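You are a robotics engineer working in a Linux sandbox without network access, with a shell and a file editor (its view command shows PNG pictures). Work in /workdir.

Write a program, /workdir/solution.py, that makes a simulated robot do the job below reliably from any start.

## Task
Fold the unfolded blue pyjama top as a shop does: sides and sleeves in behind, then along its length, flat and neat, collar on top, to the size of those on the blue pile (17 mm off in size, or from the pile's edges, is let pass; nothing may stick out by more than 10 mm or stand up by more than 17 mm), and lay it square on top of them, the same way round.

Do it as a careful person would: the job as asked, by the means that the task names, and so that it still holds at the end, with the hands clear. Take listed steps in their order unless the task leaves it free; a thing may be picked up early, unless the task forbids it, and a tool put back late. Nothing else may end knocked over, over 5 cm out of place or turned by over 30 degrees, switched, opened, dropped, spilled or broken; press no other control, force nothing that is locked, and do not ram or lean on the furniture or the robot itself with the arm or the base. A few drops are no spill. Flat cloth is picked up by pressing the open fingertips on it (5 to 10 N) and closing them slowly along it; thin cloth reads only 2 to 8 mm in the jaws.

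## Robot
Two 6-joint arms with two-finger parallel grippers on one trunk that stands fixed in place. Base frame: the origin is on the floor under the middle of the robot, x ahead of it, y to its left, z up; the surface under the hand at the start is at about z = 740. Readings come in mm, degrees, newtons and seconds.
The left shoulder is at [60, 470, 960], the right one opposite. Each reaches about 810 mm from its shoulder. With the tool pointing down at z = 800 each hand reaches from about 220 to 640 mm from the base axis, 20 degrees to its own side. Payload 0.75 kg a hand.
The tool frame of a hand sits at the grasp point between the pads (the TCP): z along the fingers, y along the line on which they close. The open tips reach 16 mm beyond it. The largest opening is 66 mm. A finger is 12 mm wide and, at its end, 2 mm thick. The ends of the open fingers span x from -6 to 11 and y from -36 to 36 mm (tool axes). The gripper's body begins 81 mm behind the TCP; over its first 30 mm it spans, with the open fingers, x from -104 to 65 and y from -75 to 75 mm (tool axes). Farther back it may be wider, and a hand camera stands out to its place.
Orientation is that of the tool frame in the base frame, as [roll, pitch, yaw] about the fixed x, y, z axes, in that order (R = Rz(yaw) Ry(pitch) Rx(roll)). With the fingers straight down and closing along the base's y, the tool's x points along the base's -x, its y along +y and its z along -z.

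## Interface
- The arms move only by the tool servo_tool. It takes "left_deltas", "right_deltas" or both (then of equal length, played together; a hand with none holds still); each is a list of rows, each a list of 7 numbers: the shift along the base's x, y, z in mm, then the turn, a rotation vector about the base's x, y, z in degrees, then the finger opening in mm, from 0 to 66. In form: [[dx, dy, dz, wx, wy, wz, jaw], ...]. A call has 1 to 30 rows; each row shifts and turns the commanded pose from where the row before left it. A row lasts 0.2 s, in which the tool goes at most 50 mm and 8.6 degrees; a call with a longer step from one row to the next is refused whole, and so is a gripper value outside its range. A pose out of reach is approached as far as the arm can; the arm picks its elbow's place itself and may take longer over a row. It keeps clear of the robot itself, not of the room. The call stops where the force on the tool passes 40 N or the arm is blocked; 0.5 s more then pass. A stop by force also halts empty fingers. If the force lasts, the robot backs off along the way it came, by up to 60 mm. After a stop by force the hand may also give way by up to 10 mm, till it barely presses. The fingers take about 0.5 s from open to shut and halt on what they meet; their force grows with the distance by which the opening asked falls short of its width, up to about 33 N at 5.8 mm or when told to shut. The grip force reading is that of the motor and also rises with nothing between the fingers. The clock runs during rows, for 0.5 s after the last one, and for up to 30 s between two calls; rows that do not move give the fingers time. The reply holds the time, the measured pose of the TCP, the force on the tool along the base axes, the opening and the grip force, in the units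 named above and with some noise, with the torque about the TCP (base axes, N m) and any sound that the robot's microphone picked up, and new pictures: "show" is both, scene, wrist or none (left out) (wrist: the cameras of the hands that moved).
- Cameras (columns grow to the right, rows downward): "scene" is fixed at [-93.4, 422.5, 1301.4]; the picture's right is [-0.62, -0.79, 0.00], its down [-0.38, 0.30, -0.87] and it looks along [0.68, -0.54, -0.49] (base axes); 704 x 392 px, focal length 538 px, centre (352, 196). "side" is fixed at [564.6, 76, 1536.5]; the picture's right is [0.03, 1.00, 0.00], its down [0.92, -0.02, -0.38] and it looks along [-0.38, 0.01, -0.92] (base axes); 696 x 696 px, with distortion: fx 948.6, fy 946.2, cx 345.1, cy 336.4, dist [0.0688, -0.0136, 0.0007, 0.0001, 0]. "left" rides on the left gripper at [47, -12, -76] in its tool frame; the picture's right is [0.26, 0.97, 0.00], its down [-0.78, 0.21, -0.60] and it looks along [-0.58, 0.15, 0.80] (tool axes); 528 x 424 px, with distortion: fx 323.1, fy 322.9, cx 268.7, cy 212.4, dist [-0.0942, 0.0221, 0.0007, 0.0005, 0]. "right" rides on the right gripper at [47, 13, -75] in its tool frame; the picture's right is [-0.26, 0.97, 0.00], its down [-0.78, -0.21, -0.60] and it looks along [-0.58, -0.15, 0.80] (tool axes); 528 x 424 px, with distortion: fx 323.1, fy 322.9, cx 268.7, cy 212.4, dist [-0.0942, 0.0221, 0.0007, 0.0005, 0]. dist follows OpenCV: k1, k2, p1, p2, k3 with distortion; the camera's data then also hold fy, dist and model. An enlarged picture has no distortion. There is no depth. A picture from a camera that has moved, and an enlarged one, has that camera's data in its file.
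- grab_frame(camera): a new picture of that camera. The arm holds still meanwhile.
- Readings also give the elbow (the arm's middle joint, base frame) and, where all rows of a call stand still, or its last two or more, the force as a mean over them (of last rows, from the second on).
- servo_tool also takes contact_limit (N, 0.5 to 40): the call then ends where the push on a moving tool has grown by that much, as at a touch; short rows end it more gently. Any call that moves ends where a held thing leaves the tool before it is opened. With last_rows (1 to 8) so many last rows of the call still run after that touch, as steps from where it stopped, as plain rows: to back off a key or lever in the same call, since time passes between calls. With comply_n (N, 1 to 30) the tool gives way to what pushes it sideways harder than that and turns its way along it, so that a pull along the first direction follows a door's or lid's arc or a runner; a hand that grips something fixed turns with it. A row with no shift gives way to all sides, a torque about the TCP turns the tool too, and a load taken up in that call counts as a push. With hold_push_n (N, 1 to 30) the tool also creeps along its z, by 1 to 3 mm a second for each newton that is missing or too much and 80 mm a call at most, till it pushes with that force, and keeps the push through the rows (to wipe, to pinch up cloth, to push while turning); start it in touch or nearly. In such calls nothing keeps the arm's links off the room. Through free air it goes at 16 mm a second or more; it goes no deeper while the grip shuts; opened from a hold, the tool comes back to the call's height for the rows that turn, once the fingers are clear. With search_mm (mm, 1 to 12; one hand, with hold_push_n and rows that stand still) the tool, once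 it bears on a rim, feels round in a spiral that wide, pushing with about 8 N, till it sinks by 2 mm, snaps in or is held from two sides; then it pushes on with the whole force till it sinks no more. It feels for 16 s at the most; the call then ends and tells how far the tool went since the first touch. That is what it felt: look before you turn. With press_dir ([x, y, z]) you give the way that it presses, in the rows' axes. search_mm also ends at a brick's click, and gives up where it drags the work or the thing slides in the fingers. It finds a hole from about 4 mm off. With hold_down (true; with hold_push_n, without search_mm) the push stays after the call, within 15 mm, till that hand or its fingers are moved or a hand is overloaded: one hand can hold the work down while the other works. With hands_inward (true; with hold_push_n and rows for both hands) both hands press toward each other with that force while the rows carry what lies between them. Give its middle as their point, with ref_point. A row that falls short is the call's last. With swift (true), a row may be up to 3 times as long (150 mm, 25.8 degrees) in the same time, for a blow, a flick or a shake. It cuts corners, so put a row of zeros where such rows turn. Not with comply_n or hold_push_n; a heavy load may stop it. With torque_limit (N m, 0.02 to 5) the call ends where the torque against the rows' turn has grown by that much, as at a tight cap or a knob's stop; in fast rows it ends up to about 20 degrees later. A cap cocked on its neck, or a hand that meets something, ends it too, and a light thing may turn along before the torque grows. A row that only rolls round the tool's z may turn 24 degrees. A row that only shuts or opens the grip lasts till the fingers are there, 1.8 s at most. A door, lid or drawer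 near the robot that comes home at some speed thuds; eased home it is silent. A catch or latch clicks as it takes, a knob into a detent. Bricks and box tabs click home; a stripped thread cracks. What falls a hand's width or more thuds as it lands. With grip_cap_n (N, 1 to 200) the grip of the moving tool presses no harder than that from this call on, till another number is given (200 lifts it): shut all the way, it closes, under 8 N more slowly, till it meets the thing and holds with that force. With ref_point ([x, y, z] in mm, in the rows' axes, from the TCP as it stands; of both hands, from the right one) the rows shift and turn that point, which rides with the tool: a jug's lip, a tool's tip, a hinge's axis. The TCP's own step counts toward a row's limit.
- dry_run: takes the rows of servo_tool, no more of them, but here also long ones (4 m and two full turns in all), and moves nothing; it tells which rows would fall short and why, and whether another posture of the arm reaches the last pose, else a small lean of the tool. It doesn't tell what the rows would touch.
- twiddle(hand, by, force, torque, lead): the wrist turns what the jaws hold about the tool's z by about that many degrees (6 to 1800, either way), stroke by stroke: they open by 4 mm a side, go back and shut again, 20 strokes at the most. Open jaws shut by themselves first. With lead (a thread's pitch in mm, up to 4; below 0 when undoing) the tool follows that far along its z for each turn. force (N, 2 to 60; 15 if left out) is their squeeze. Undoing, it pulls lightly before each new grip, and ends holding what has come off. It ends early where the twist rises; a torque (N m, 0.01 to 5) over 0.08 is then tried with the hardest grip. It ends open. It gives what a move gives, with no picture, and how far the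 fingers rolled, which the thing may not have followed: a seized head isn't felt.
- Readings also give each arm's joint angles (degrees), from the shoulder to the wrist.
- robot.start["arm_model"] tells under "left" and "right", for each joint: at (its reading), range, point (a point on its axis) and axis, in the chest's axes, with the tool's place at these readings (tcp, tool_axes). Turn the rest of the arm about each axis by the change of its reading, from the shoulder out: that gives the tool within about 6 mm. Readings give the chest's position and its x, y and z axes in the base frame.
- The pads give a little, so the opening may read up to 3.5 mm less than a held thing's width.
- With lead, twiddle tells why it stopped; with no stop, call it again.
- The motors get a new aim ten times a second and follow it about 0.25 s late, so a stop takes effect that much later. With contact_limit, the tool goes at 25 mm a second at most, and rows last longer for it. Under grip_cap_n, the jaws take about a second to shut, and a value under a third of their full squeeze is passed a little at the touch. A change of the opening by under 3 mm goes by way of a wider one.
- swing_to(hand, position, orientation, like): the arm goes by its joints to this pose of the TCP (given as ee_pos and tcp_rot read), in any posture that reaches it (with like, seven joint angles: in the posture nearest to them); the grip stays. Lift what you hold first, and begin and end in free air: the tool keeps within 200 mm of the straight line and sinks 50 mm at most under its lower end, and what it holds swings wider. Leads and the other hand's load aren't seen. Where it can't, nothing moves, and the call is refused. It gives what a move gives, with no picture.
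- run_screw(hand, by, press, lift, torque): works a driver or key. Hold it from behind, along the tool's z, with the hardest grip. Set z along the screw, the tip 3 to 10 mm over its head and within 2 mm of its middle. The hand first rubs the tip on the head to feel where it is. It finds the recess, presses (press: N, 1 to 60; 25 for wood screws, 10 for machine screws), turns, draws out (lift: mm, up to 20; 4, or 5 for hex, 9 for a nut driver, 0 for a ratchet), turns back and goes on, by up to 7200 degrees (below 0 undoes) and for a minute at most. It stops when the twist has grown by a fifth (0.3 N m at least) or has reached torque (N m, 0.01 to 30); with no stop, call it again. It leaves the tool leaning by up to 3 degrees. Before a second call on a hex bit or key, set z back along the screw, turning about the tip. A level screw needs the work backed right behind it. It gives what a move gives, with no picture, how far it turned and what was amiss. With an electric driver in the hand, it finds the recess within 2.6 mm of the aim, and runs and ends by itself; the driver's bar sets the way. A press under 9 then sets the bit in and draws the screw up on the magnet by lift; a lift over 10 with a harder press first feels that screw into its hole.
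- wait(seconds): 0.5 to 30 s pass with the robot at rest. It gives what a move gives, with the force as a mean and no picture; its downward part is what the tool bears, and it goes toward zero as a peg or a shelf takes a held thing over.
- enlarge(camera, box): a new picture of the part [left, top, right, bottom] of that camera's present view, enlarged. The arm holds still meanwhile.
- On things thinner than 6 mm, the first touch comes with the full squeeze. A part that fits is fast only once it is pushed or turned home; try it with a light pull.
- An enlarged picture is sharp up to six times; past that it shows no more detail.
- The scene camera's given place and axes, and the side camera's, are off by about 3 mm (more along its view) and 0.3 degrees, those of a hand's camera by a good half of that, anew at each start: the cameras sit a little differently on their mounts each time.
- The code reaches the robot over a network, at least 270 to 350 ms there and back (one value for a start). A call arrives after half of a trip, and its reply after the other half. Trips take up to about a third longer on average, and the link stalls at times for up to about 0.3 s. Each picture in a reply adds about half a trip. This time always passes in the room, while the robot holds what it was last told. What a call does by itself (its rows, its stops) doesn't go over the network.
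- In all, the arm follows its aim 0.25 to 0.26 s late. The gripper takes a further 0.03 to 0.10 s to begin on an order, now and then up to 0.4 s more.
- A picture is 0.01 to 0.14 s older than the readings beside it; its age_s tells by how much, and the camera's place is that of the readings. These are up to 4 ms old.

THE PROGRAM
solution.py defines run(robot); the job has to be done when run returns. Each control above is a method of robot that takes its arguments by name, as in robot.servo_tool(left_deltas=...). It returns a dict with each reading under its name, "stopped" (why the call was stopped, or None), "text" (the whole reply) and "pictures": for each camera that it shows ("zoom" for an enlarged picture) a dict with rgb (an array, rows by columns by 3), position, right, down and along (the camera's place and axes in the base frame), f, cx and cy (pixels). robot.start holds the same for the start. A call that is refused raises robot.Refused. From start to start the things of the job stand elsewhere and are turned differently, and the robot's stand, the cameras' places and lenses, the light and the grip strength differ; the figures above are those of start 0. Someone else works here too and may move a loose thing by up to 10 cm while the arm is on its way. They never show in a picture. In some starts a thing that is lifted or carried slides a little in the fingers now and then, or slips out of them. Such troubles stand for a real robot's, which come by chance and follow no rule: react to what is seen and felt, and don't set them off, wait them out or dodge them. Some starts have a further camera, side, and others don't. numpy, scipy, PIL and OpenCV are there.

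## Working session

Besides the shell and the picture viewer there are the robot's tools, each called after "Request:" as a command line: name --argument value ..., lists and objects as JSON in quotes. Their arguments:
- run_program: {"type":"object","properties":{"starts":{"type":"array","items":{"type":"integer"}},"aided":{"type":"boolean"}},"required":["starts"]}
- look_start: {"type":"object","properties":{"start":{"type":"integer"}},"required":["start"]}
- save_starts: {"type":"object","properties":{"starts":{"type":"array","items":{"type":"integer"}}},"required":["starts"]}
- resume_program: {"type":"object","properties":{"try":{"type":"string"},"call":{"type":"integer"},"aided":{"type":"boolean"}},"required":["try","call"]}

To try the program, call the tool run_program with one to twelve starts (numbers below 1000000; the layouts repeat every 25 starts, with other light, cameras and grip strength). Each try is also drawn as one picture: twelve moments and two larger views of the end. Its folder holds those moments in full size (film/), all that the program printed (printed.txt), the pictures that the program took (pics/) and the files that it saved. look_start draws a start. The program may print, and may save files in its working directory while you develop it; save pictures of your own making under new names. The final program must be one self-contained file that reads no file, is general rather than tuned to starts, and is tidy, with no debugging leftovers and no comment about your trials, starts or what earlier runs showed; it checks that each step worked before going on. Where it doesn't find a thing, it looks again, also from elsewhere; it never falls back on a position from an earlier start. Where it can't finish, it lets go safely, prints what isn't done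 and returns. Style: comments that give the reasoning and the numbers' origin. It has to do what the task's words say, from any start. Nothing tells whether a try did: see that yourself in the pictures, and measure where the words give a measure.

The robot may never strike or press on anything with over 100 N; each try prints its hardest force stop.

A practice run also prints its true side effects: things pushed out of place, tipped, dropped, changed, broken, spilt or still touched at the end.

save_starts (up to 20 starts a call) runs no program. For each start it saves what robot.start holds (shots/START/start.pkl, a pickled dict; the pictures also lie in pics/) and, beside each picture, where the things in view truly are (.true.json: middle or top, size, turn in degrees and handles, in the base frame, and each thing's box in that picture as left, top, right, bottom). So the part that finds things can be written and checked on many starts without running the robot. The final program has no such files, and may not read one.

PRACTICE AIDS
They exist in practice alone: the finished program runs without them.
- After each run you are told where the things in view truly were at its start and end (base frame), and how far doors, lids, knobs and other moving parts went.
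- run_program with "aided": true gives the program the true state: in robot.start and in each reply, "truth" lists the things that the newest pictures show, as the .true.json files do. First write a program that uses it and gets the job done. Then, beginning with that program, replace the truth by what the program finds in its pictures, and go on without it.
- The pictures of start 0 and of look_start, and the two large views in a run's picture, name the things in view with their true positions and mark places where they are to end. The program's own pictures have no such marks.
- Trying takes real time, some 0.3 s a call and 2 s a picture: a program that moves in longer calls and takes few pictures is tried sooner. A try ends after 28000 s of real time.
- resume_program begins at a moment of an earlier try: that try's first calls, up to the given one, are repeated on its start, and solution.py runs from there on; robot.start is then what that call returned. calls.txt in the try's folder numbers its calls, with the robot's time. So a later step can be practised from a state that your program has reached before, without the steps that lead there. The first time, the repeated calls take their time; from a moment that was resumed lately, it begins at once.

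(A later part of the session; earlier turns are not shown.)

View /workdir/pics/a.png

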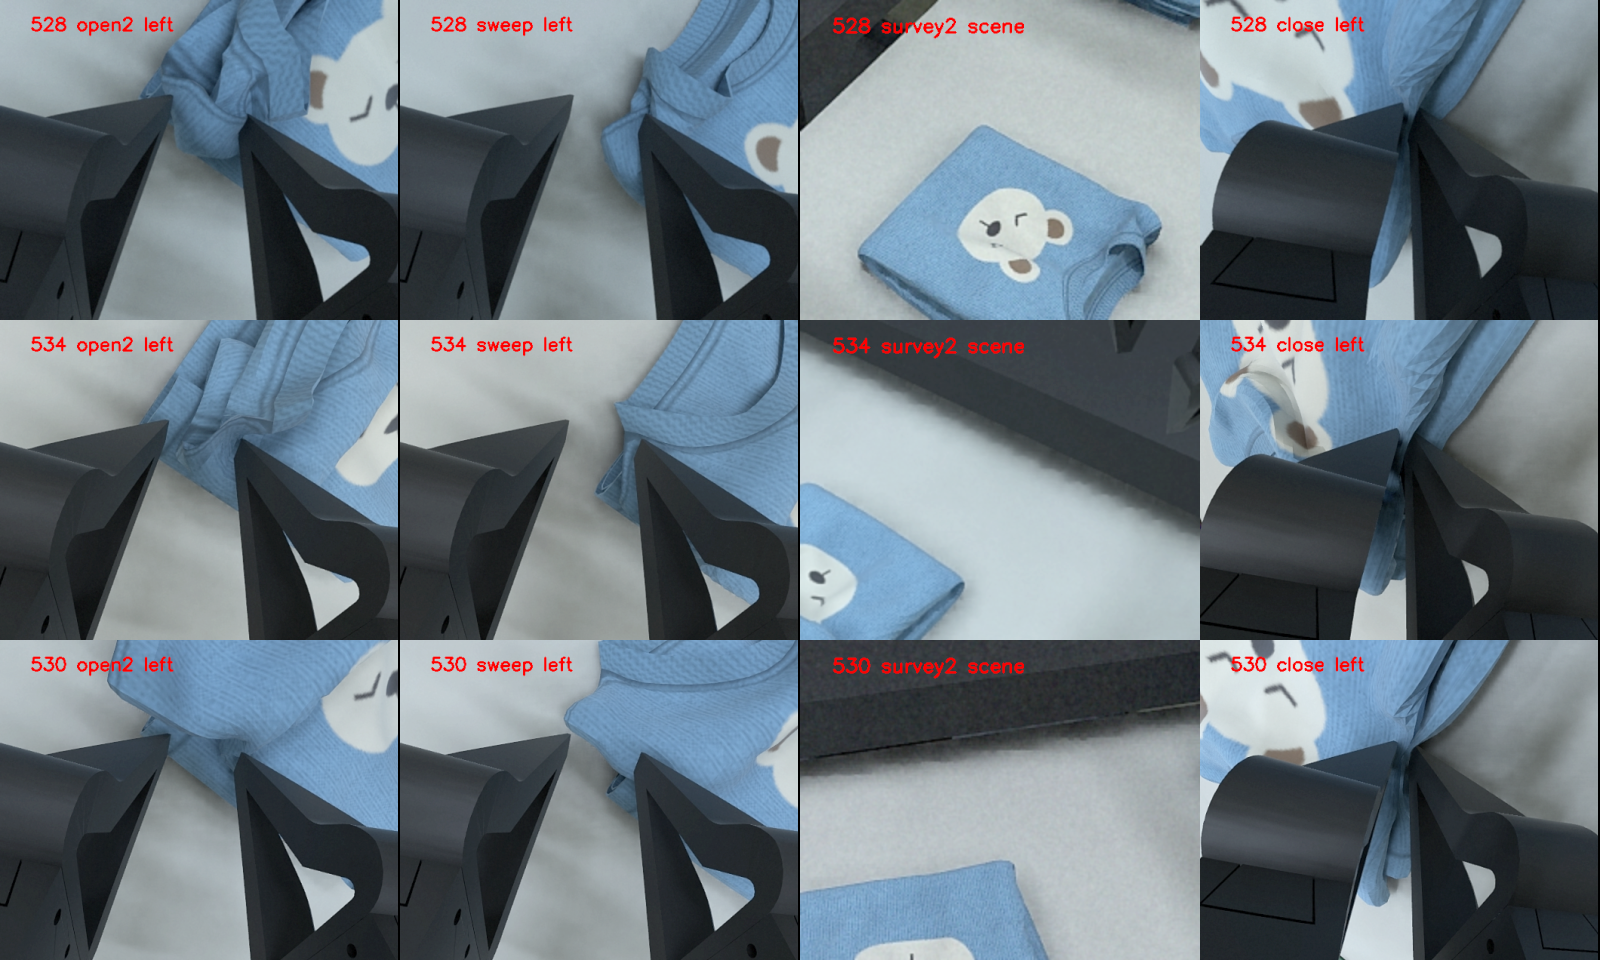

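```bash
cd /workdir && ls && wc -l dev/*.py && cat dev/p1_arm.py dev/p2_vision.py
```

```text
__pycache__
camfit.py
colors.py
dev
ev.py
fake.py
geo.py
jerr.py
jf4.py
jf5.py
jfit.py
jfit2.py
jfit3.py
kfit.py
mk.sh
mont.py
mos.py
off.py
pics
pk.py
plan.py
pv.py
runs
sheet.py
shots
shw.py
solution.py
st.py
start0
summ.py
sv.py
t_cal.py
t_hem.py
t_model.py
t_pile.py
t_shape.py
tmpl.py
tr.py
    51 dev/dbg.py
    21 dev/e1.py
    16 dev/e2.py
    73 dev/e3.py
   127 dev/e4.py
   153 dev/e5.py
   170 dev/e6.py
   161 dev/e7.py
   179 dev/e8.py
   203 dev/e9.py
    23 dev/kin.py
    50 dev/lib0.py
   156 dev/p1_arm.py
   224 dev/p2_vision.py
   100 dev/p3_shapes.py
    83 dev/p4_motion.py
   324 dev/p5_task.py
    20 dev/t1.py
    15 dev/t2.py
    39 dev/var.py
  2188 total
import numpy as np
import cv2
from scipy.spatial.transform import Rotation

UP = np.array([0.0, 0.0, 1.0])
TIP = 16.0            # the fingertips reach this far beyond the TCP
WIDE_OPEN = 66.0


class Trouble(Exception):
    """A step that could not be done; the text says which."""


class Stopped(Trouble):
    """The robot ended a move early: it met something, or what it held has left the fingers."""


def turn(rotvec_deg):
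    return Rotation.from_rotvec(rotvec_deg, degrees=True).as_matrix()


def turn_of(matrix):
    return Rotation.from_matrix(matrix).as_rotvec(degrees=True)


def heading(angle_deg):
    """The level unit vector with this angle from the base's x."""
    return np.array([np.cos(np.radians(angle_deg)), np.sin(np.radians(angle_deg)), 0.0])


def angle_of(vector):
    return float(np.degrees(np.arctan2(vector[1], vector[0])))


def wrap(angle_deg):
    return (angle_deg + 180.0) % 360.0 - 180.0


def tool(yaw=0.0, lean=0.0, toward=0.0):
    """Tool axes: fingers down and closing along y, turned by yaw, then the tips leaned toward a heading."""
    return turn(lean * heading(toward - 90.0)) @ turn(yaw * UP) @ np.diag([-1.0, 1.0, -1.0])


class Arm:
    """One arm: its kinematics, the errors of its readings, and the command it was last given.

    The motors' readings are off by a fixed angle in each joint, which the
    calibration finds. All planning is in true poses of the point between the
    fingertips; this class turns those into the rows of servo_tool.
    """

    JOINTS = [0, 1, 3, 4, 5, 6]     # the third entry of the readings is a dummy
    HAND = 216.0                    # from the wrist's joint to the fingertips, by the arm's model
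    REACH = 586.0                   # of the wrist: 606 stretched, but the shoulder's range ends before that
    # Measured in free air: friction leaves each joint LAG degrees behind its command, and the
    # arm's weight adds SAG, and SAG_PER_MM for each mm that the hand reaches out from the joint.
    LAG = np.array([0.19, 0.92, 0.47, 0.14, 0.28, 0.2])
    SAG = np.array([0.0, 0.46, -0.3, 0.0, 0.0, 0.0])
    SAG_PER_MM = np.array([0.0, 0.0035, 0.0, 0.0015, 0.0, 0.0])

    def __init__(self, name, start):
        self.name = name
        self.side = 1.0 if name == "left" else -1.0
        model, chest = start["arm_model"][name], np.array(start["chest position"])
        self.at = np.array(model["at"])[self.JOINTS]
        axis = np.array(model["axis"])[self.JOINTS]
        self.axis = axis / np.linalg.norm(axis, axis=1)[:, None]
        self.point = np.array(model["point"])[self.JOINTS] + chest
        self.limits = np.array(model["range"])[self.JOINTS].T
        self.tcp0 = np.array(model["tcp"]) + chest
        self.axes0 = Rotation.from_matrix(np.array(model["tool_axes"]).T).as_matrix()
        self.shoulder = self.point[1]
        self.offset = np.zeros(6)       # true joint angles less read ones
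        self.drag = np.zeros(6)         # -1..1: the way each joint last moved
        self.bias = np.zeros(6)         # what the command needs beyond friction and weight
        self.jaw = WIDE_OPEN
        self.read(start)
        self.reset_command()

    def forward(self, joints):
        """TCP, tool axes and Jacobian (mm and degrees per degree)."""
        rot, shift, axes, points = np.eye(3), np.zeros(3), [], []
        for axis, point, step in zip(self.axis, self.point, turn(self.axis * (joints - self.at)[:, None])):
            axes.append(rot @ axis)
            points.append(rot @ point + shift)
            shift = shift + rot @ (point - step @ point)
            rot = rot @ step
        tcp, axes = rot @ self.tcp0 + shift, np.array(axes)
        return tcp, rot @ self.axes0, np.vstack([np.radians(np.cross(axes, tcp - np.array(points))).T, axes.T])

    def inverse(self, tcp, axes, joints):
        """Joint angles for a pose, by damped Newton steps from a guess, and what is left of the error."""
        weight = np.array([1.0, 1.0, 1.0, 3.0, 3.0, 3.0])     # a degree counts as 3 mm, the hand being 200 mm long
        for _ in range(30):
            place, rot, jacobian = self.forward(joints)
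            error = np.r_[tcp - place, turn_of(axes @ rot.T)] * weight
            if np.abs(error).max() < 0.03:
                break
            jacobian = jacobian * weight[:, None]
            step = np.linalg.solve(jacobian.T @ jacobian + 0.01 * np.eye(6), jacobian.T @ error)
            joints = np.clip(joints + step / max(1.0, np.abs(step).max() / 15.0), *self.limits)
        return joints, float(np.linalg.norm(error))

    def within_reach(self, tip, axes, toward=None):
        """These tool axes, the tips leaned away from the shoulder (or toward a heading) as far as the reach demands."""
        toward = angle_of(tip - self.shoulder) if toward is None else toward
        for lean in range(60):
            leaned = turn(lean * heading(toward - 90.0)) @ axes
            if np.linalg.norm(tip - self.shoulder - self.HAND * leaned[:, 2]) < self.REACH:
                break
        return leaned

    def read(self, reply):
        self.joints = np.array(reply[self.name + "_joint angles"])[self.JOINTS]
        self.gap = reply[self.name + "_finger_gap"]
        self.force = np.array(reply[self.name + "_force"])

    def pose(self):
        """The true point between the fingertips and the true tool axes."""
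        tcp, axes, _ = self.forward(self.joints + self.offset)
        return tcp + TIP * axes[:, 2], axes

    def lead(self, joints):
        """By how many degrees the command has to run ahead of these joint angles."""
        levers = np.degrees(self.forward(joints)[2][2])
        return self.LAG * self.drag + self.SAG + self.SAG_PER_MM * levers + self.bias

    def rows(self, path, stride=1.0):
        """Rows for a path of (tip, axes, jaw), the command running ahead by each joint's lag."""
        rows, joints = [], self.joints
        for tip, axes, jaw in path:
            goal = self.inverse(tip - TIP * axes[:, 2], axes, joints + self.offset)[0] - self.offset
            self.drag = np.clip(self.drag + (goal - joints) / 0.3, -1.0, 1.0)
            joints = goal
            place, rot, _ = self.forward(joints + self.lead(joints))
            shift, spin = place - self.command[0], turn_of(rot @ self.command[1].T)
            share = stride / max(stride, np.linalg.norm(shift) / 49.5, np.linalg.norm(spin) / 8.5)    # a row's limits
            self.command = (self.command[0] + share * shift, turn(share * spin) @ self.command[1])
            self.aim, self.jaw = (tip, axes), float(np.clip(jaw, 0.0, WIDE_OPEN))
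            rows.append([*(share * shift).tolist(), *(share * spin).tolist(), self.jaw])
        return rows

    def learn(self, gain):
        """After a move through free air: take in by how much the joints missed their command."""
        commanded = self.inverse(*self.command, self.joints)[0]
        miss = commanded - self.joints - self.lead(self.joints)
        if self.unsure:     # the robot has changed the command's height by an amount that shows only now
            sunk = (self.forward(self.joints)[2] @ miss)[2]
            self.command, self.unsure = (self.command[0] - sunk * UP, self.command[1]), False
        else:
            self.bias += gain * miss

    def reset_command(self):
        """At the start and after a stop, the command is where the arm stands."""
        self.command = self.forward(self.joints + self.lead(self.joints))[:2]
        self.aim, self.unsure = self.pose(), True


# ---------------------------------------------------------------- seeing

class View:
    """A picture, the place of its camera, and the points where blue cloth borders on the table."""

    def __init__(self, picture, camera, arm=None):
        self.camera, self.arm = camera, arm
        self.rgb = picture["rgb"]
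        self.lens = np.array([[picture["f"], 0, picture["cx"]], [0, picture.get("fy", picture["f"]), picture["cy"]],
                              [0, 0, 1.0]])
        self.dist = np.array(picture.get("dist", np.zeros(5)), float)
        self.given = (np.array(picture["position"], float),
                      np.array([picture["right"], picture["down"], picture["along"]], float).T)
        if arm is not None:     # keep a hand camera's place in the tool's frame
            self.joints = arm.joints
            tcp, axes, _ = arm.forward(self.joints)
            self.given = (axes.T @ (self.given[0] - tcp), axes.T @ self.given[1])

    def segment(self, cast):
        """Sort the pixels; cast is the ratio of blue to red that this camera gives to white."""
        smooth = cv2.GaussianBlur(self.rgb.astype(np.float32), (0, 0), 0.9)
        red, blue = smooth[..., 0] * cast, smooth[..., 2]
        # The cloth has 1.73 times as much blue as red and the table as much of each; the
        # robot's black parts stay under 58 of 255.
        self.lit = smooth.max(axis=2) > 58
        self.cloth = cv2.morphologyEx(((blue > 1.32 * red) & self.lit).astype(np.uint8), cv2.MORPH_OPEN,
                                      np.ones((3, 3), np.uint8))
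        self.bare = self.lit & (blue < 1.2 * red)
        contours = [c[:, 0] for c in cv2.findContours(self.cloth, cv2.RETR_LIST, cv2.CHAIN_APPROX_NONE)[0]
                    if len(c) > 60]
        pixels = np.vstack([c[::3] for c in contours] + [np.zeros((0, 2))]).astype(np.float32)
        along = np.vstack([(np.roll(c, -3, 0) - np.roll(c, 3, 0))[::3] for c in contours] + [np.zeros((0, 2))])
        outward = np.c_[-along[:, 1], along[:, 0]] / np.maximum(np.linalg.norm(along, axis=1), 1e-6)[:, None]
        self.edge = self.outward = np.zeros((0, 3))
        if len(pixels) == 0:
            return
        # Across a true edge the surplus of blue falls to nothing while red rises; where a
        # finger hides the cloth, red falls too. The edge is where half of the surplus is gone.
        steps = np.arange(-4.0, 5.1, 1.0)
        probe = (pixels[:, None] + steps[:, None] * outward[:, None]).astype(np.float32)
        surplus, reds = (cv2.remap(layer, probe, None, cv2.INTER_LINEAR, borderValue=0) for layer in (blue - red, red))
        inside, outside = surplus[:, :2].mean(axis=1), surplus[:, -2:].mean(axis=1)
        good = (inside > 15) & (outside < 0.35 * inside)
        good &= (reds[:, -2:].min(axis=1) > 1.1 * reds[:, :2].mean(axis=1)) & (reds[:, 0] > 0)
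        good &= reds.min(axis=1) > 0.55 * reds[:, 0]
        level = (surplus - outside[:, None]) / np.maximum(inside - outside, 1.0)[:, None]
        shift = steps[0] - 0.5 + np.clip(2.0 * level - 0.5, 0.0, 1.0).sum(axis=1)
        if good.any():
            pixels = (pixels + shift[:, None] * outward)[good]
            self.edge = self.rays(pixels)
            self.outward = self.rays(pixels + outward[good]) - self.edge

    def rays(self, pixels):
        """Directions through pixels, in the camera's axes."""
        flat = cv2.undistortPoints(np.asarray(pixels, float).reshape(-1, 1, 2), self.lens, self.dist)[:, 0]
        return np.c_[flat, np.ones(len(flat))]

    def place(self, mount):
        """Put the camera where it truly is, given the error of its mount (a shift and a turn)."""
        self.origin, self.axes = self.given[0] + mount[:3], turn(mount[3:]) @ self.given[1]
        self.frame = np.eye(3)
        if self.arm is not None:
            self.tcp, self.frame, self.jacobian = self.arm.forward(self.joints + self.arm.offset)
            self.origin, self.axes = self.tcp + self.frame @ self.origin, self.frame @ self.axes

    def on_plane(self, rays, height):
        """Where rays meet a level plane, and their course for each mm of height."""
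        ways = rays @ self.axes.T
        drift = ways / np.minimum(ways[:, 2:], -1e-3)
        return self.origin + drift * (height - self.origin[2]), drift

    def sample(self, layer, points):
        """A layer of the picture at points of the room; 0 where they are out of view."""
        local = (points - self.origin) @ self.axes
        depth = np.maximum(local[..., 2], 1e-3)
        x, y = local[..., 0] / depth, local[..., 1] / depth
        r2 = np.minimum(x * x + y * y, 4.0)
        k1, k2, p1, p2, _ = self.dist
        grow = 1 + k1 * r2 + k2 * r2 * r2
        u = self.lens[0, 0] * (x * grow + 2 * p1 * x * y + p2 * (r2 + 2 * x * x)) + self.lens[0, 2]
        v = self.lens[1, 1] * (y * grow + 2 * p2 * x * y + p1 * (r2 + 2 * y * y)) + self.lens[1, 2]
        grid = np.clip(np.stack([u, v], axis=-1), -9.0, 9999.0).astype(np.float32)
        grid[r2 >= 4.0] = -9.0
        return cv2.remap(layer, grid, None, cv2.INTER_LINEAR, borderValue=0)


def place_points(points, pose):
    """Points of a thing's own frame in the base frame; pose is x, y and the turn in degrees."""
    points = np.array(points, float)
    points[..., :2] = points[..., :2] @ turn(pose[2] * UP)[:2, :2].T + pose[:2]
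    return points


def own_points(points, pose):
    return (np.asarray(points, float)[..., :2] - pose[:2]) @ turn(pose[2] * UP)[:2, :2]


def nearest_side(ground, drift, outward, polygon, use=None):
    """For each ray the nearest side of an anticlockwise polygon that faces the same way as its edge.

    A ray meets the table at ground and lies drift farther on for each mm of height.
    Gives the side, how far along it the ray passes, its outward normal and the distance.
    """
    sides = np.roll(polygon, -1, axis=0) - polygon
    heights, sides = polygon[:, 2] + sides[:, 2] / 2, sides[:, :2]
    normals = np.c_[sides[:, 1], -sides[:, 0]] / np.linalg.norm(sides, axis=1)[:, None]
    offsets = ground[:, None] + drift[:, None] * heights[:, None] - polygon[:, :2]
    share = np.clip((offsets * sides).sum(axis=2) / (sides * sides).sum(axis=1), 0.0, 1.0)
    distance = np.linalg.norm(offsets - share[..., None] * sides, axis=2)
    distance[outward @ normals.T < 0.7 * np.linalg.norm(outward, axis=1)[:, None]] = 1e4
    if use is not None:
        distance[:, ~use] = 1e4
    side, each = distance.argmin(axis=1), np.arange(len(ground))
    return side, share[each, side], normals[side], distance[each, side]


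class Eyes:
    """Takes pictures and fits outlines to them, and with the outlines the errors of arms and cameras."""

    # How far off each thing may be: a joint's reading in degrees, a camera's mount in mm and degrees.
    JOINT_SPREAD = [1.0, 0.8, 1.0, 2.5, 2.0, 2.0]
    HAND_MOUNT_SPREAD = [1.5, 1.5, 1.5, 0.25, 0.25, 0.25]
    FIXED_MOUNT_SPREAD = [3.0, 3.0, 5.0, 0.3, 0.3, 0.3]

    def __init__(self, start, arms):
        self.arms = arms
        self.cameras = list(start["pictures"])
        self.slots, spread = {}, []
        for key, values in ([((name, "joints"), self.JOINT_SPREAD) for name in arms]
                            + [((c, "mount"), self.HAND_MOUNT_SPREAD if c in arms else self.FIXED_MOUNT_SPREAD)
                               for c in self.cameras] + [("table", [2.0])]):
            self.slots[key] = slice(len(spread), len(spread) + len(values))
            spread += values
        self.errors = np.zeros(len(spread))
        self.certainty = np.diag(np.array(spread) ** -2.0)
        self.cast = {}
        for camera, picture in start["pictures"].items():      # the white table is the reddest thing in view
            pixels = cv2.GaussianBlur(picture["rgb"].astype(np.float32), (0, 0), 1.5).reshape(-1, 3)
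            grey = pixels[np.abs(np.log((pixels[:, 2] + 1) / (pixels[:, 0] + 1))) < 0.3]
            white = grey[grey[:, 0] > np.percentile(grey[:, 0], 93)]
            self.cast[camera] = float(np.median(white[:, 2] / white[:, 0]))

    @property
    def table(self):
        return 740.0 + float(self.errors[self.slots["table"]][0])

    def views(self, reply):
        found = []
        for camera, picture in reply["pictures"].items():
            view = View(picture, camera, self.arms.get(camera))
            view.segment(self.cast[camera])
            found.append(view)
        self.place(found)
        return found

    def place(self, views):
        for name, arm in self.arms.items():
            arm.offset = self.errors[self.slots[name, "joints"]].copy()
        for view in views:
            view.place(self.errors[self.slots[view.camera, "mount"]])

    def plan(self, views, points):
        """For a grid of points: 1 where the views show cloth, -1 where bare table, 0 where neither."""
        votes = sum(v.sample(v.cloth.astype(np.float32) - v.bare, points) for v in views)
        return np.clip(votes, -1.0, 1.0)

    def fit(self, views, outline, guess, spread, gates=(25, 12, 6, 4, 3), calibrate=False, use=None):
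        """Fit the numbers of outline(numbers), corners with their heights over the table, to the views' edges.

        Gauss-Newton; edge points farther off than the gate of a round are left out.
        With calibrate, the errors of arms and cameras are fitted along and kept.
        Gives the numbers, their standard errors and the edge points that were matched.
        """
        guess, count = np.array(guess, float), len(self.errors)
        numbers, known = guess.copy(), self.errors.copy()
        free = slice(0 if calibrate else count, None)
        for gate in gates:
            self.place(views)
            polygon = outline(numbers)
            moves = np.stack([(outline(numbers + 0.01 * e) - polygon) / 0.01 for e in np.eye(len(numbers))], axis=-1)
            normal = np.diag(np.r_[np.zeros(count), np.array(spread, float) ** -2.0])
            normal[:count, :count] = self.certainty
            pull = normal @ np.r_[known - self.errors, guess - numbers]
            matched = [np.zeros((0, 4))]
            for view in views:
                ground, drift = view.on_plane(view.edge, self.table)
                outward = view.on_plane(view.edge + view.outward, self.table)[0] - ground
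                side, share, n, distance = nearest_side(ground[:, :2], drift[:, :2], outward[:, :2], polygon, use)
                near = distance < gate
                if near.sum() < 5:
                    continue
                ground, drift, outward, side, share, n = (a[near] for a in (ground, drift, outward, side, share, n))
                after = (side + 1) % len(polygon)
                points = ground + drift * (polygon[side, 2] * (1 - share) + polygon[after, 2] * share)[:, None]
                miss = ((points - polygon[side])[:, :2] * n).sum(axis=1)
                # How the miss changes when the ray is shifted, then when the camera is shifted and turned.
                slope = np.c_[n, -(n * drift[:, :2]).sum(axis=1)]
                rows = np.zeros((len(miss), len(pull)))
                twist = np.radians(np.cross(points - view.origin, slope))
                rows[:, self.slots[view.camera, "mount"]] = np.c_[slope @ view.frame, twist @ view.frame]
                if view.arm is not None:
                    twist = np.radians(np.cross(points - view.tcp, slope))
                    rows[:, self.slots[view.camera, "joints"]] = np.c_[slope, twist] @ view.jacobian
                rows[:, self.slots["table"]] = -slope[:, 2:]
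                moved = moves[side] * (1 - share)[:, None, None] + moves[after] * share[:, None, None]
                rows[:, count:] = -(moved * slope[..., None]).sum(axis=1)
                # A point is good to about a pixel, and to the cloth's thickness where seen at a slant. Its
                # neighbours share its error, so a picture counts as no more than 40 independent points.
                error2 = 0.5 + (outward * outward).sum(axis=1) * 0.5 + 2.0 * slope[:, 2] ** 2
                weight = (1 - (distance[near] / gate) ** 2) ** 2 / error2 * min(0.4, 40.0 / len(miss))
                normal += rows.T @ (rows * weight[:, None])
                pull -= rows.T @ (miss * weight)
                matched.append(np.c_[points[:, :2], side, miss])
            covariance = np.linalg.inv(normal[free, free])
            step = covariance @ pull[free]
            numbers += step[-len(numbers):]
            if calibrate:
                self.errors += step[:count]
        if calibrate:
            self.certainty = np.linalg.inv(covariance[:count, :count])
        self.place(views)
        return numbers, np.sqrt(np.diag(covariance))[-len(numbers):], np.vstack(matched)
```

```bash
cd /workdir && cat dev/p3_shapes.py dev/p4_motion.py
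```

```text
# ---------------------------------------------------------------- the top's shape

# The left half of a short-sleeved top, in its own frame: the origin is the middle of the hem and
# the collar lies toward -x. Hem corner, armpit, the cuff's two ends (the outer one is blunt),
# shoulder, the collar's foot and tip, and the neckline. The fit scales it to the top that is seen.
HALF_TOP = np.array([(0, 166), (-263, 166), (-247, 202.5), (-339, 260), (-348, 251), (-381, 196.5), (-410, 140),
                     (-440, 64), (-451, 53), (-438, 32), (-434, 0)], float)
FLAT_HEIGHT = 4.0       # of the flat top's edge over the table


def top_outline(numbers):
    """numbers: x, y, turn, and by how many percent the top is longer and wider than HALF_TOP."""
    whole = np.vstack([HALF_TOP, HALF_TOP[-2::-1] * [1, -1]])
    return place_points(np.c_[whole * (1 + numbers[3:5] / 100.0), np.full(len(whole), FLAT_HEIGHT)], numbers)


def table_grid(height, cell, x=(100.0, 800.0), y=(-560.0, 720.0)):
    xs, ys = np.meshgrid(np.arange(*x, cell), np.arange(*y, cell), indexing="ij")
    return np.dstack([xs, ys, np.full_like(xs, height)])


def search(eyes, views, outline, ignore=None):
    """A rough pose of an outline: it is slid and turned over the plan of the table.

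    Cloth counts for a pose just inside the outline and against it just outside; the
    middle is left out, as a print may be white. Cloth within the polygon ignore is left out too.
    """
    cell, reach, band = 8.0, 44, np.ones((9, 9), np.uint8)
    grid = table_grid(eyes.table + outline[:, 2].mean(), cell)
    plan = eyes.plan(views, grid)
    if ignore is not None:
        cv2.fillPoly(plan, [np.round((ignore[:, :2] - grid[0, 0, :2]) / cell)[:, ::-1].astype(np.int32)], 0.0)
    plan, middle = np.pad(plan, reach), (outline.max(axis=0) + outline.min(axis=0)) / 2
    best = (-np.inf, None)
    for angle in range(-180, 180, 5):
        origin = -place_points(middle, [0, 0, angle])[:2]
        corners = place_points(outline, [*origin, angle])[:, 1::-1] / cell + reach
        shape = cv2.fillPoly(np.zeros((2 * reach + 1,) * 2, np.float32), [np.round(corners).astype(np.int32)], 1.0)
        score = cv2.matchTemplate(plan, 2 * shape - cv2.erode(shape, band) - cv2.dilate(shape, band), cv2.TM_CCORR)
        row, column = np.unravel_index(score.argmax(), score.shape)
        if score[row, column] > best[0]:
            best = (score[row, column], np.r_[grid[row, column, :2] + origin, angle])
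    return best[1]


def coverage(outline, matched):
    """The share of an outline's length along which edge points were found."""
    ends = np.roll(outline, -1, axis=0)
    marks = np.vstack([np.linspace(a, b, int(np.linalg.norm(b - a) / 5.0) + 1, endpoint=False)
                       for a, b in zip(outline, ends)])
    if len(matched) == 0:
        return 0.0
    return float((np.linalg.norm(marks[:, None, :2] - matched[:, :2], axis=2).min(axis=1) < 8.0).mean())


ROLL_HEIGHT = 11.0      # a fold rolls to about twice this height, and is widest half-way up


def shoulder_line(half_width):
    """How far from the hem the shoulder's edge lies at this distance from the middle."""
    return float(np.interp(half_width, HALF_TOP[7:4:-1, 1], HALF_TOP[7:4:-1, 0]))


def strip_outline(numbers):
    """The top with its sides folded in: x, y, turn, then the half-widths at hem, middle and shoulder, left and right."""
    halves = []
    for side, (hem, middle, shoulder) in ((1, numbers[3:6]), (-1, numbers[6:9])):
        half = np.array([(0, hem - 30, FLAT_HEIGHT), (0, hem, ROLL_HEIGHT), (-200, middle, ROLL_HEIGHT),
                         (shoulder_line(shoulder), shoulder, ROLL_HEIGHT)]
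                        + [(u, v, FLAT_HEIGHT) for u, v in HALF_TOP[7:]])
        halves.append(half * [1, side, 1])
    return place_points(np.vstack([halves[0], halves[1][-2::-1]]), numbers)


def lower_outline(numbers):
    """The hem's end of that strip: x, y, turn, and the half-widths at the hem and 170 mm from it."""
    half = np.array([(0, numbers[3] - 30, FLAT_HEIGHT), (0, numbers[3], ROLL_HEIGHT), (-170, numbers[4], ROLL_HEIGHT)])
    return place_points(np.vstack([half, half[::-1] * [1, -1, 1]]), numbers)


def packet_outline(numbers, base=0.0):
    """A folded top, its collar toward +x: x, y and turn of its middle, length and width."""
    end, side = numbers[3] / 2, numbers[4] / 2
    tip = HALF_TOP[:, 0].min()
    half = np.array([(end + tip - u, v, 14.0) for u, v in HALF_TOP[:6:-1]]
                    + [(end + tip - shoulder_line(side), side, 18.0), (-end + 12, side, 18.0), (-end, side - 25, 16.0)])
    return place_points(np.vstack([half, half[:0:-1] * [1, -1, 1]]) + base * UP, numbers)


PILE_HEIGHT = 42.0      # two folded tops
# The left half of a top on the pile, seen from above: neckline, collar, shoulder, side and fold.
HALF_FOLDED = np.array([(96, 0), (99, 28), (108, 51), (97, 61), (88, 88), (-98, 88), (-109, 72), (-114, 35)], float)


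def pile_outline(numbers):
    """numbers: x, y and turn of the upper top, its collar toward +x, and by how many percent it is larger."""
    whole = np.vstack([HALF_FOLDED, HALF_FOLDED[:0:-1] * [1, -1]]) * (1 + numbers[3] / 100.0)
    return place_points(np.c_[whole, np.full(len(whole), PILE_HEIGHT - 8.0)], numbers)


# ---------------------------------------------------------------- moving

class Rig:
    """The robot with its two arms and its eyes."""

    def __init__(self, robot):
        self.robot = robot
        self.left, self.right = Arm("left", robot.start), Arm("right", robot.start)
        self.arms = [self.left, self.right]
        self.eyes = Eyes(robot.start, {arm.name: arm for arm in self.arms})

    def take(self, reply):
        if "left_joint angles" in reply:
            for arm in self.arms:
                arm.read(reply)
        return self.eyes.views(reply)

    def grab(self, *cameras):
        return [view for camera in cameras if camera in self.eyes.cameras
                for view in self.take(self.robot.grab_frame(camera=camera))]

    @staticmethod
    def paths(ways, pace):
        """One pose a row through each arm's waypoints (tip, axes, jaw); the arms pass them together."""
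        paths = {arm: [] for arm in ways}
        now = {arm: (*arm.aim, arm.jaw) for arm in ways}
        for k in range(max(len(way) for way in ways.values())):
            goals = {arm: way[min(k, len(way) - 1)] for arm, way in ways.items()}
            goals = {arm: (tip, arm.within_reach(tip, axes), jaw) for arm, (tip, axes, jaw) in goals.items()}
            spins = {arm: turn_of(goals[arm][1] @ now[arm][1].T) for arm in ways}
            count = int(np.ceil(max(max(np.linalg.norm(goals[arm][0] - now[arm][0]) / pace,
                                        np.linalg.norm(spins[arm]) / 7.0, 1.0) for arm in ways) - 0.05))
            for arm, (tip, _, jaw) in goals.items():
                tip0, axes0, jaw0 = now[arm]
                paths[arm] += [(tip0 + (tip - tip0) * s, turn(spins[arm] * s) @ axes0, jaw)
                               for s in np.arange(1, count + 1) / count]
            now = goals
        return paths

    @staticmethod
    def check(reply, arms):
        if reply["stopped"]:
            for arm in arms:
                arm.reset_command()
            raise Stopped("a move was stopped: " + reply["stopped"])

    def move(self, ways, pace=42.0, show="none", rest=0, gain=0.5):
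        """Go through the waypoints at pace mm a row, rest for some rows, and give the views asked for."""
        swift = pace > 50.0
        paths = {arm: path + path[-1:] * rest for arm, path in self.paths(ways, pace).items()}
        rows = {arm: arm.rows(path, 3.0 if swift else 1.0) for arm, path in paths.items()}
        count = len(next(iter(rows.values())))
        for first in range(0, count, 30):
            reply = self.robot.servo_tool(show=show if first + 30 >= count else "none", swift=swift,
                                          **{arm.name + "_deltas": r[first:first + 30] for arm, r in rows.items()})
            views = self.take(reply)
            self.check(reply, ways)
        for arm in ways if gain else ():
            arm.learn(gain)
        return views

    def press(self, paths, force, show="none"):
        """Follow paths of (tip, axes, jaw), one pose a row, while the tools press down with this force.

        Only the steps from each path's first pose on count, so the hands go on from where they are.
        """
        rows = {}
        for arm, path in paths.items():
            tcps = [tip - TIP * axes[:, 2] for tip, axes, _ in path]
            rows[arm.name + "_deltas"] = [[*(tcps[k] - tcps[k - 1]).tolist(), *turn_of(path[k][1] @ path[k - 1][1].T).tolist(),
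                                           float(path[k][2])] for k in range(1, len(path))]
            arm.command = (arm.command[0] + tcps[-1] - tcps[0], path[-1][1] @ path[0][1].T @ arm.command[1])
        reply = self.robot.servo_tool(hold_push_n=force, press_dir=[0, 0, -1], show=show, **rows)
        views = self.take(reply)
        self.check(reply, paths)
        for arm, path in paths.items():
            # The robot has sunk the command by itself: some 1.5 mm for each newton, the joints being soft.
            arm.drag[1], arm.unsure = 1.0, True
            arm.command[0][2] = arm.forward(arm.joints + arm.lead(arm.joints))[0][2] - 1.5 * force
            arm.aim, arm.jaw = arm.pose(), float(path[-1][2])
        return views
```

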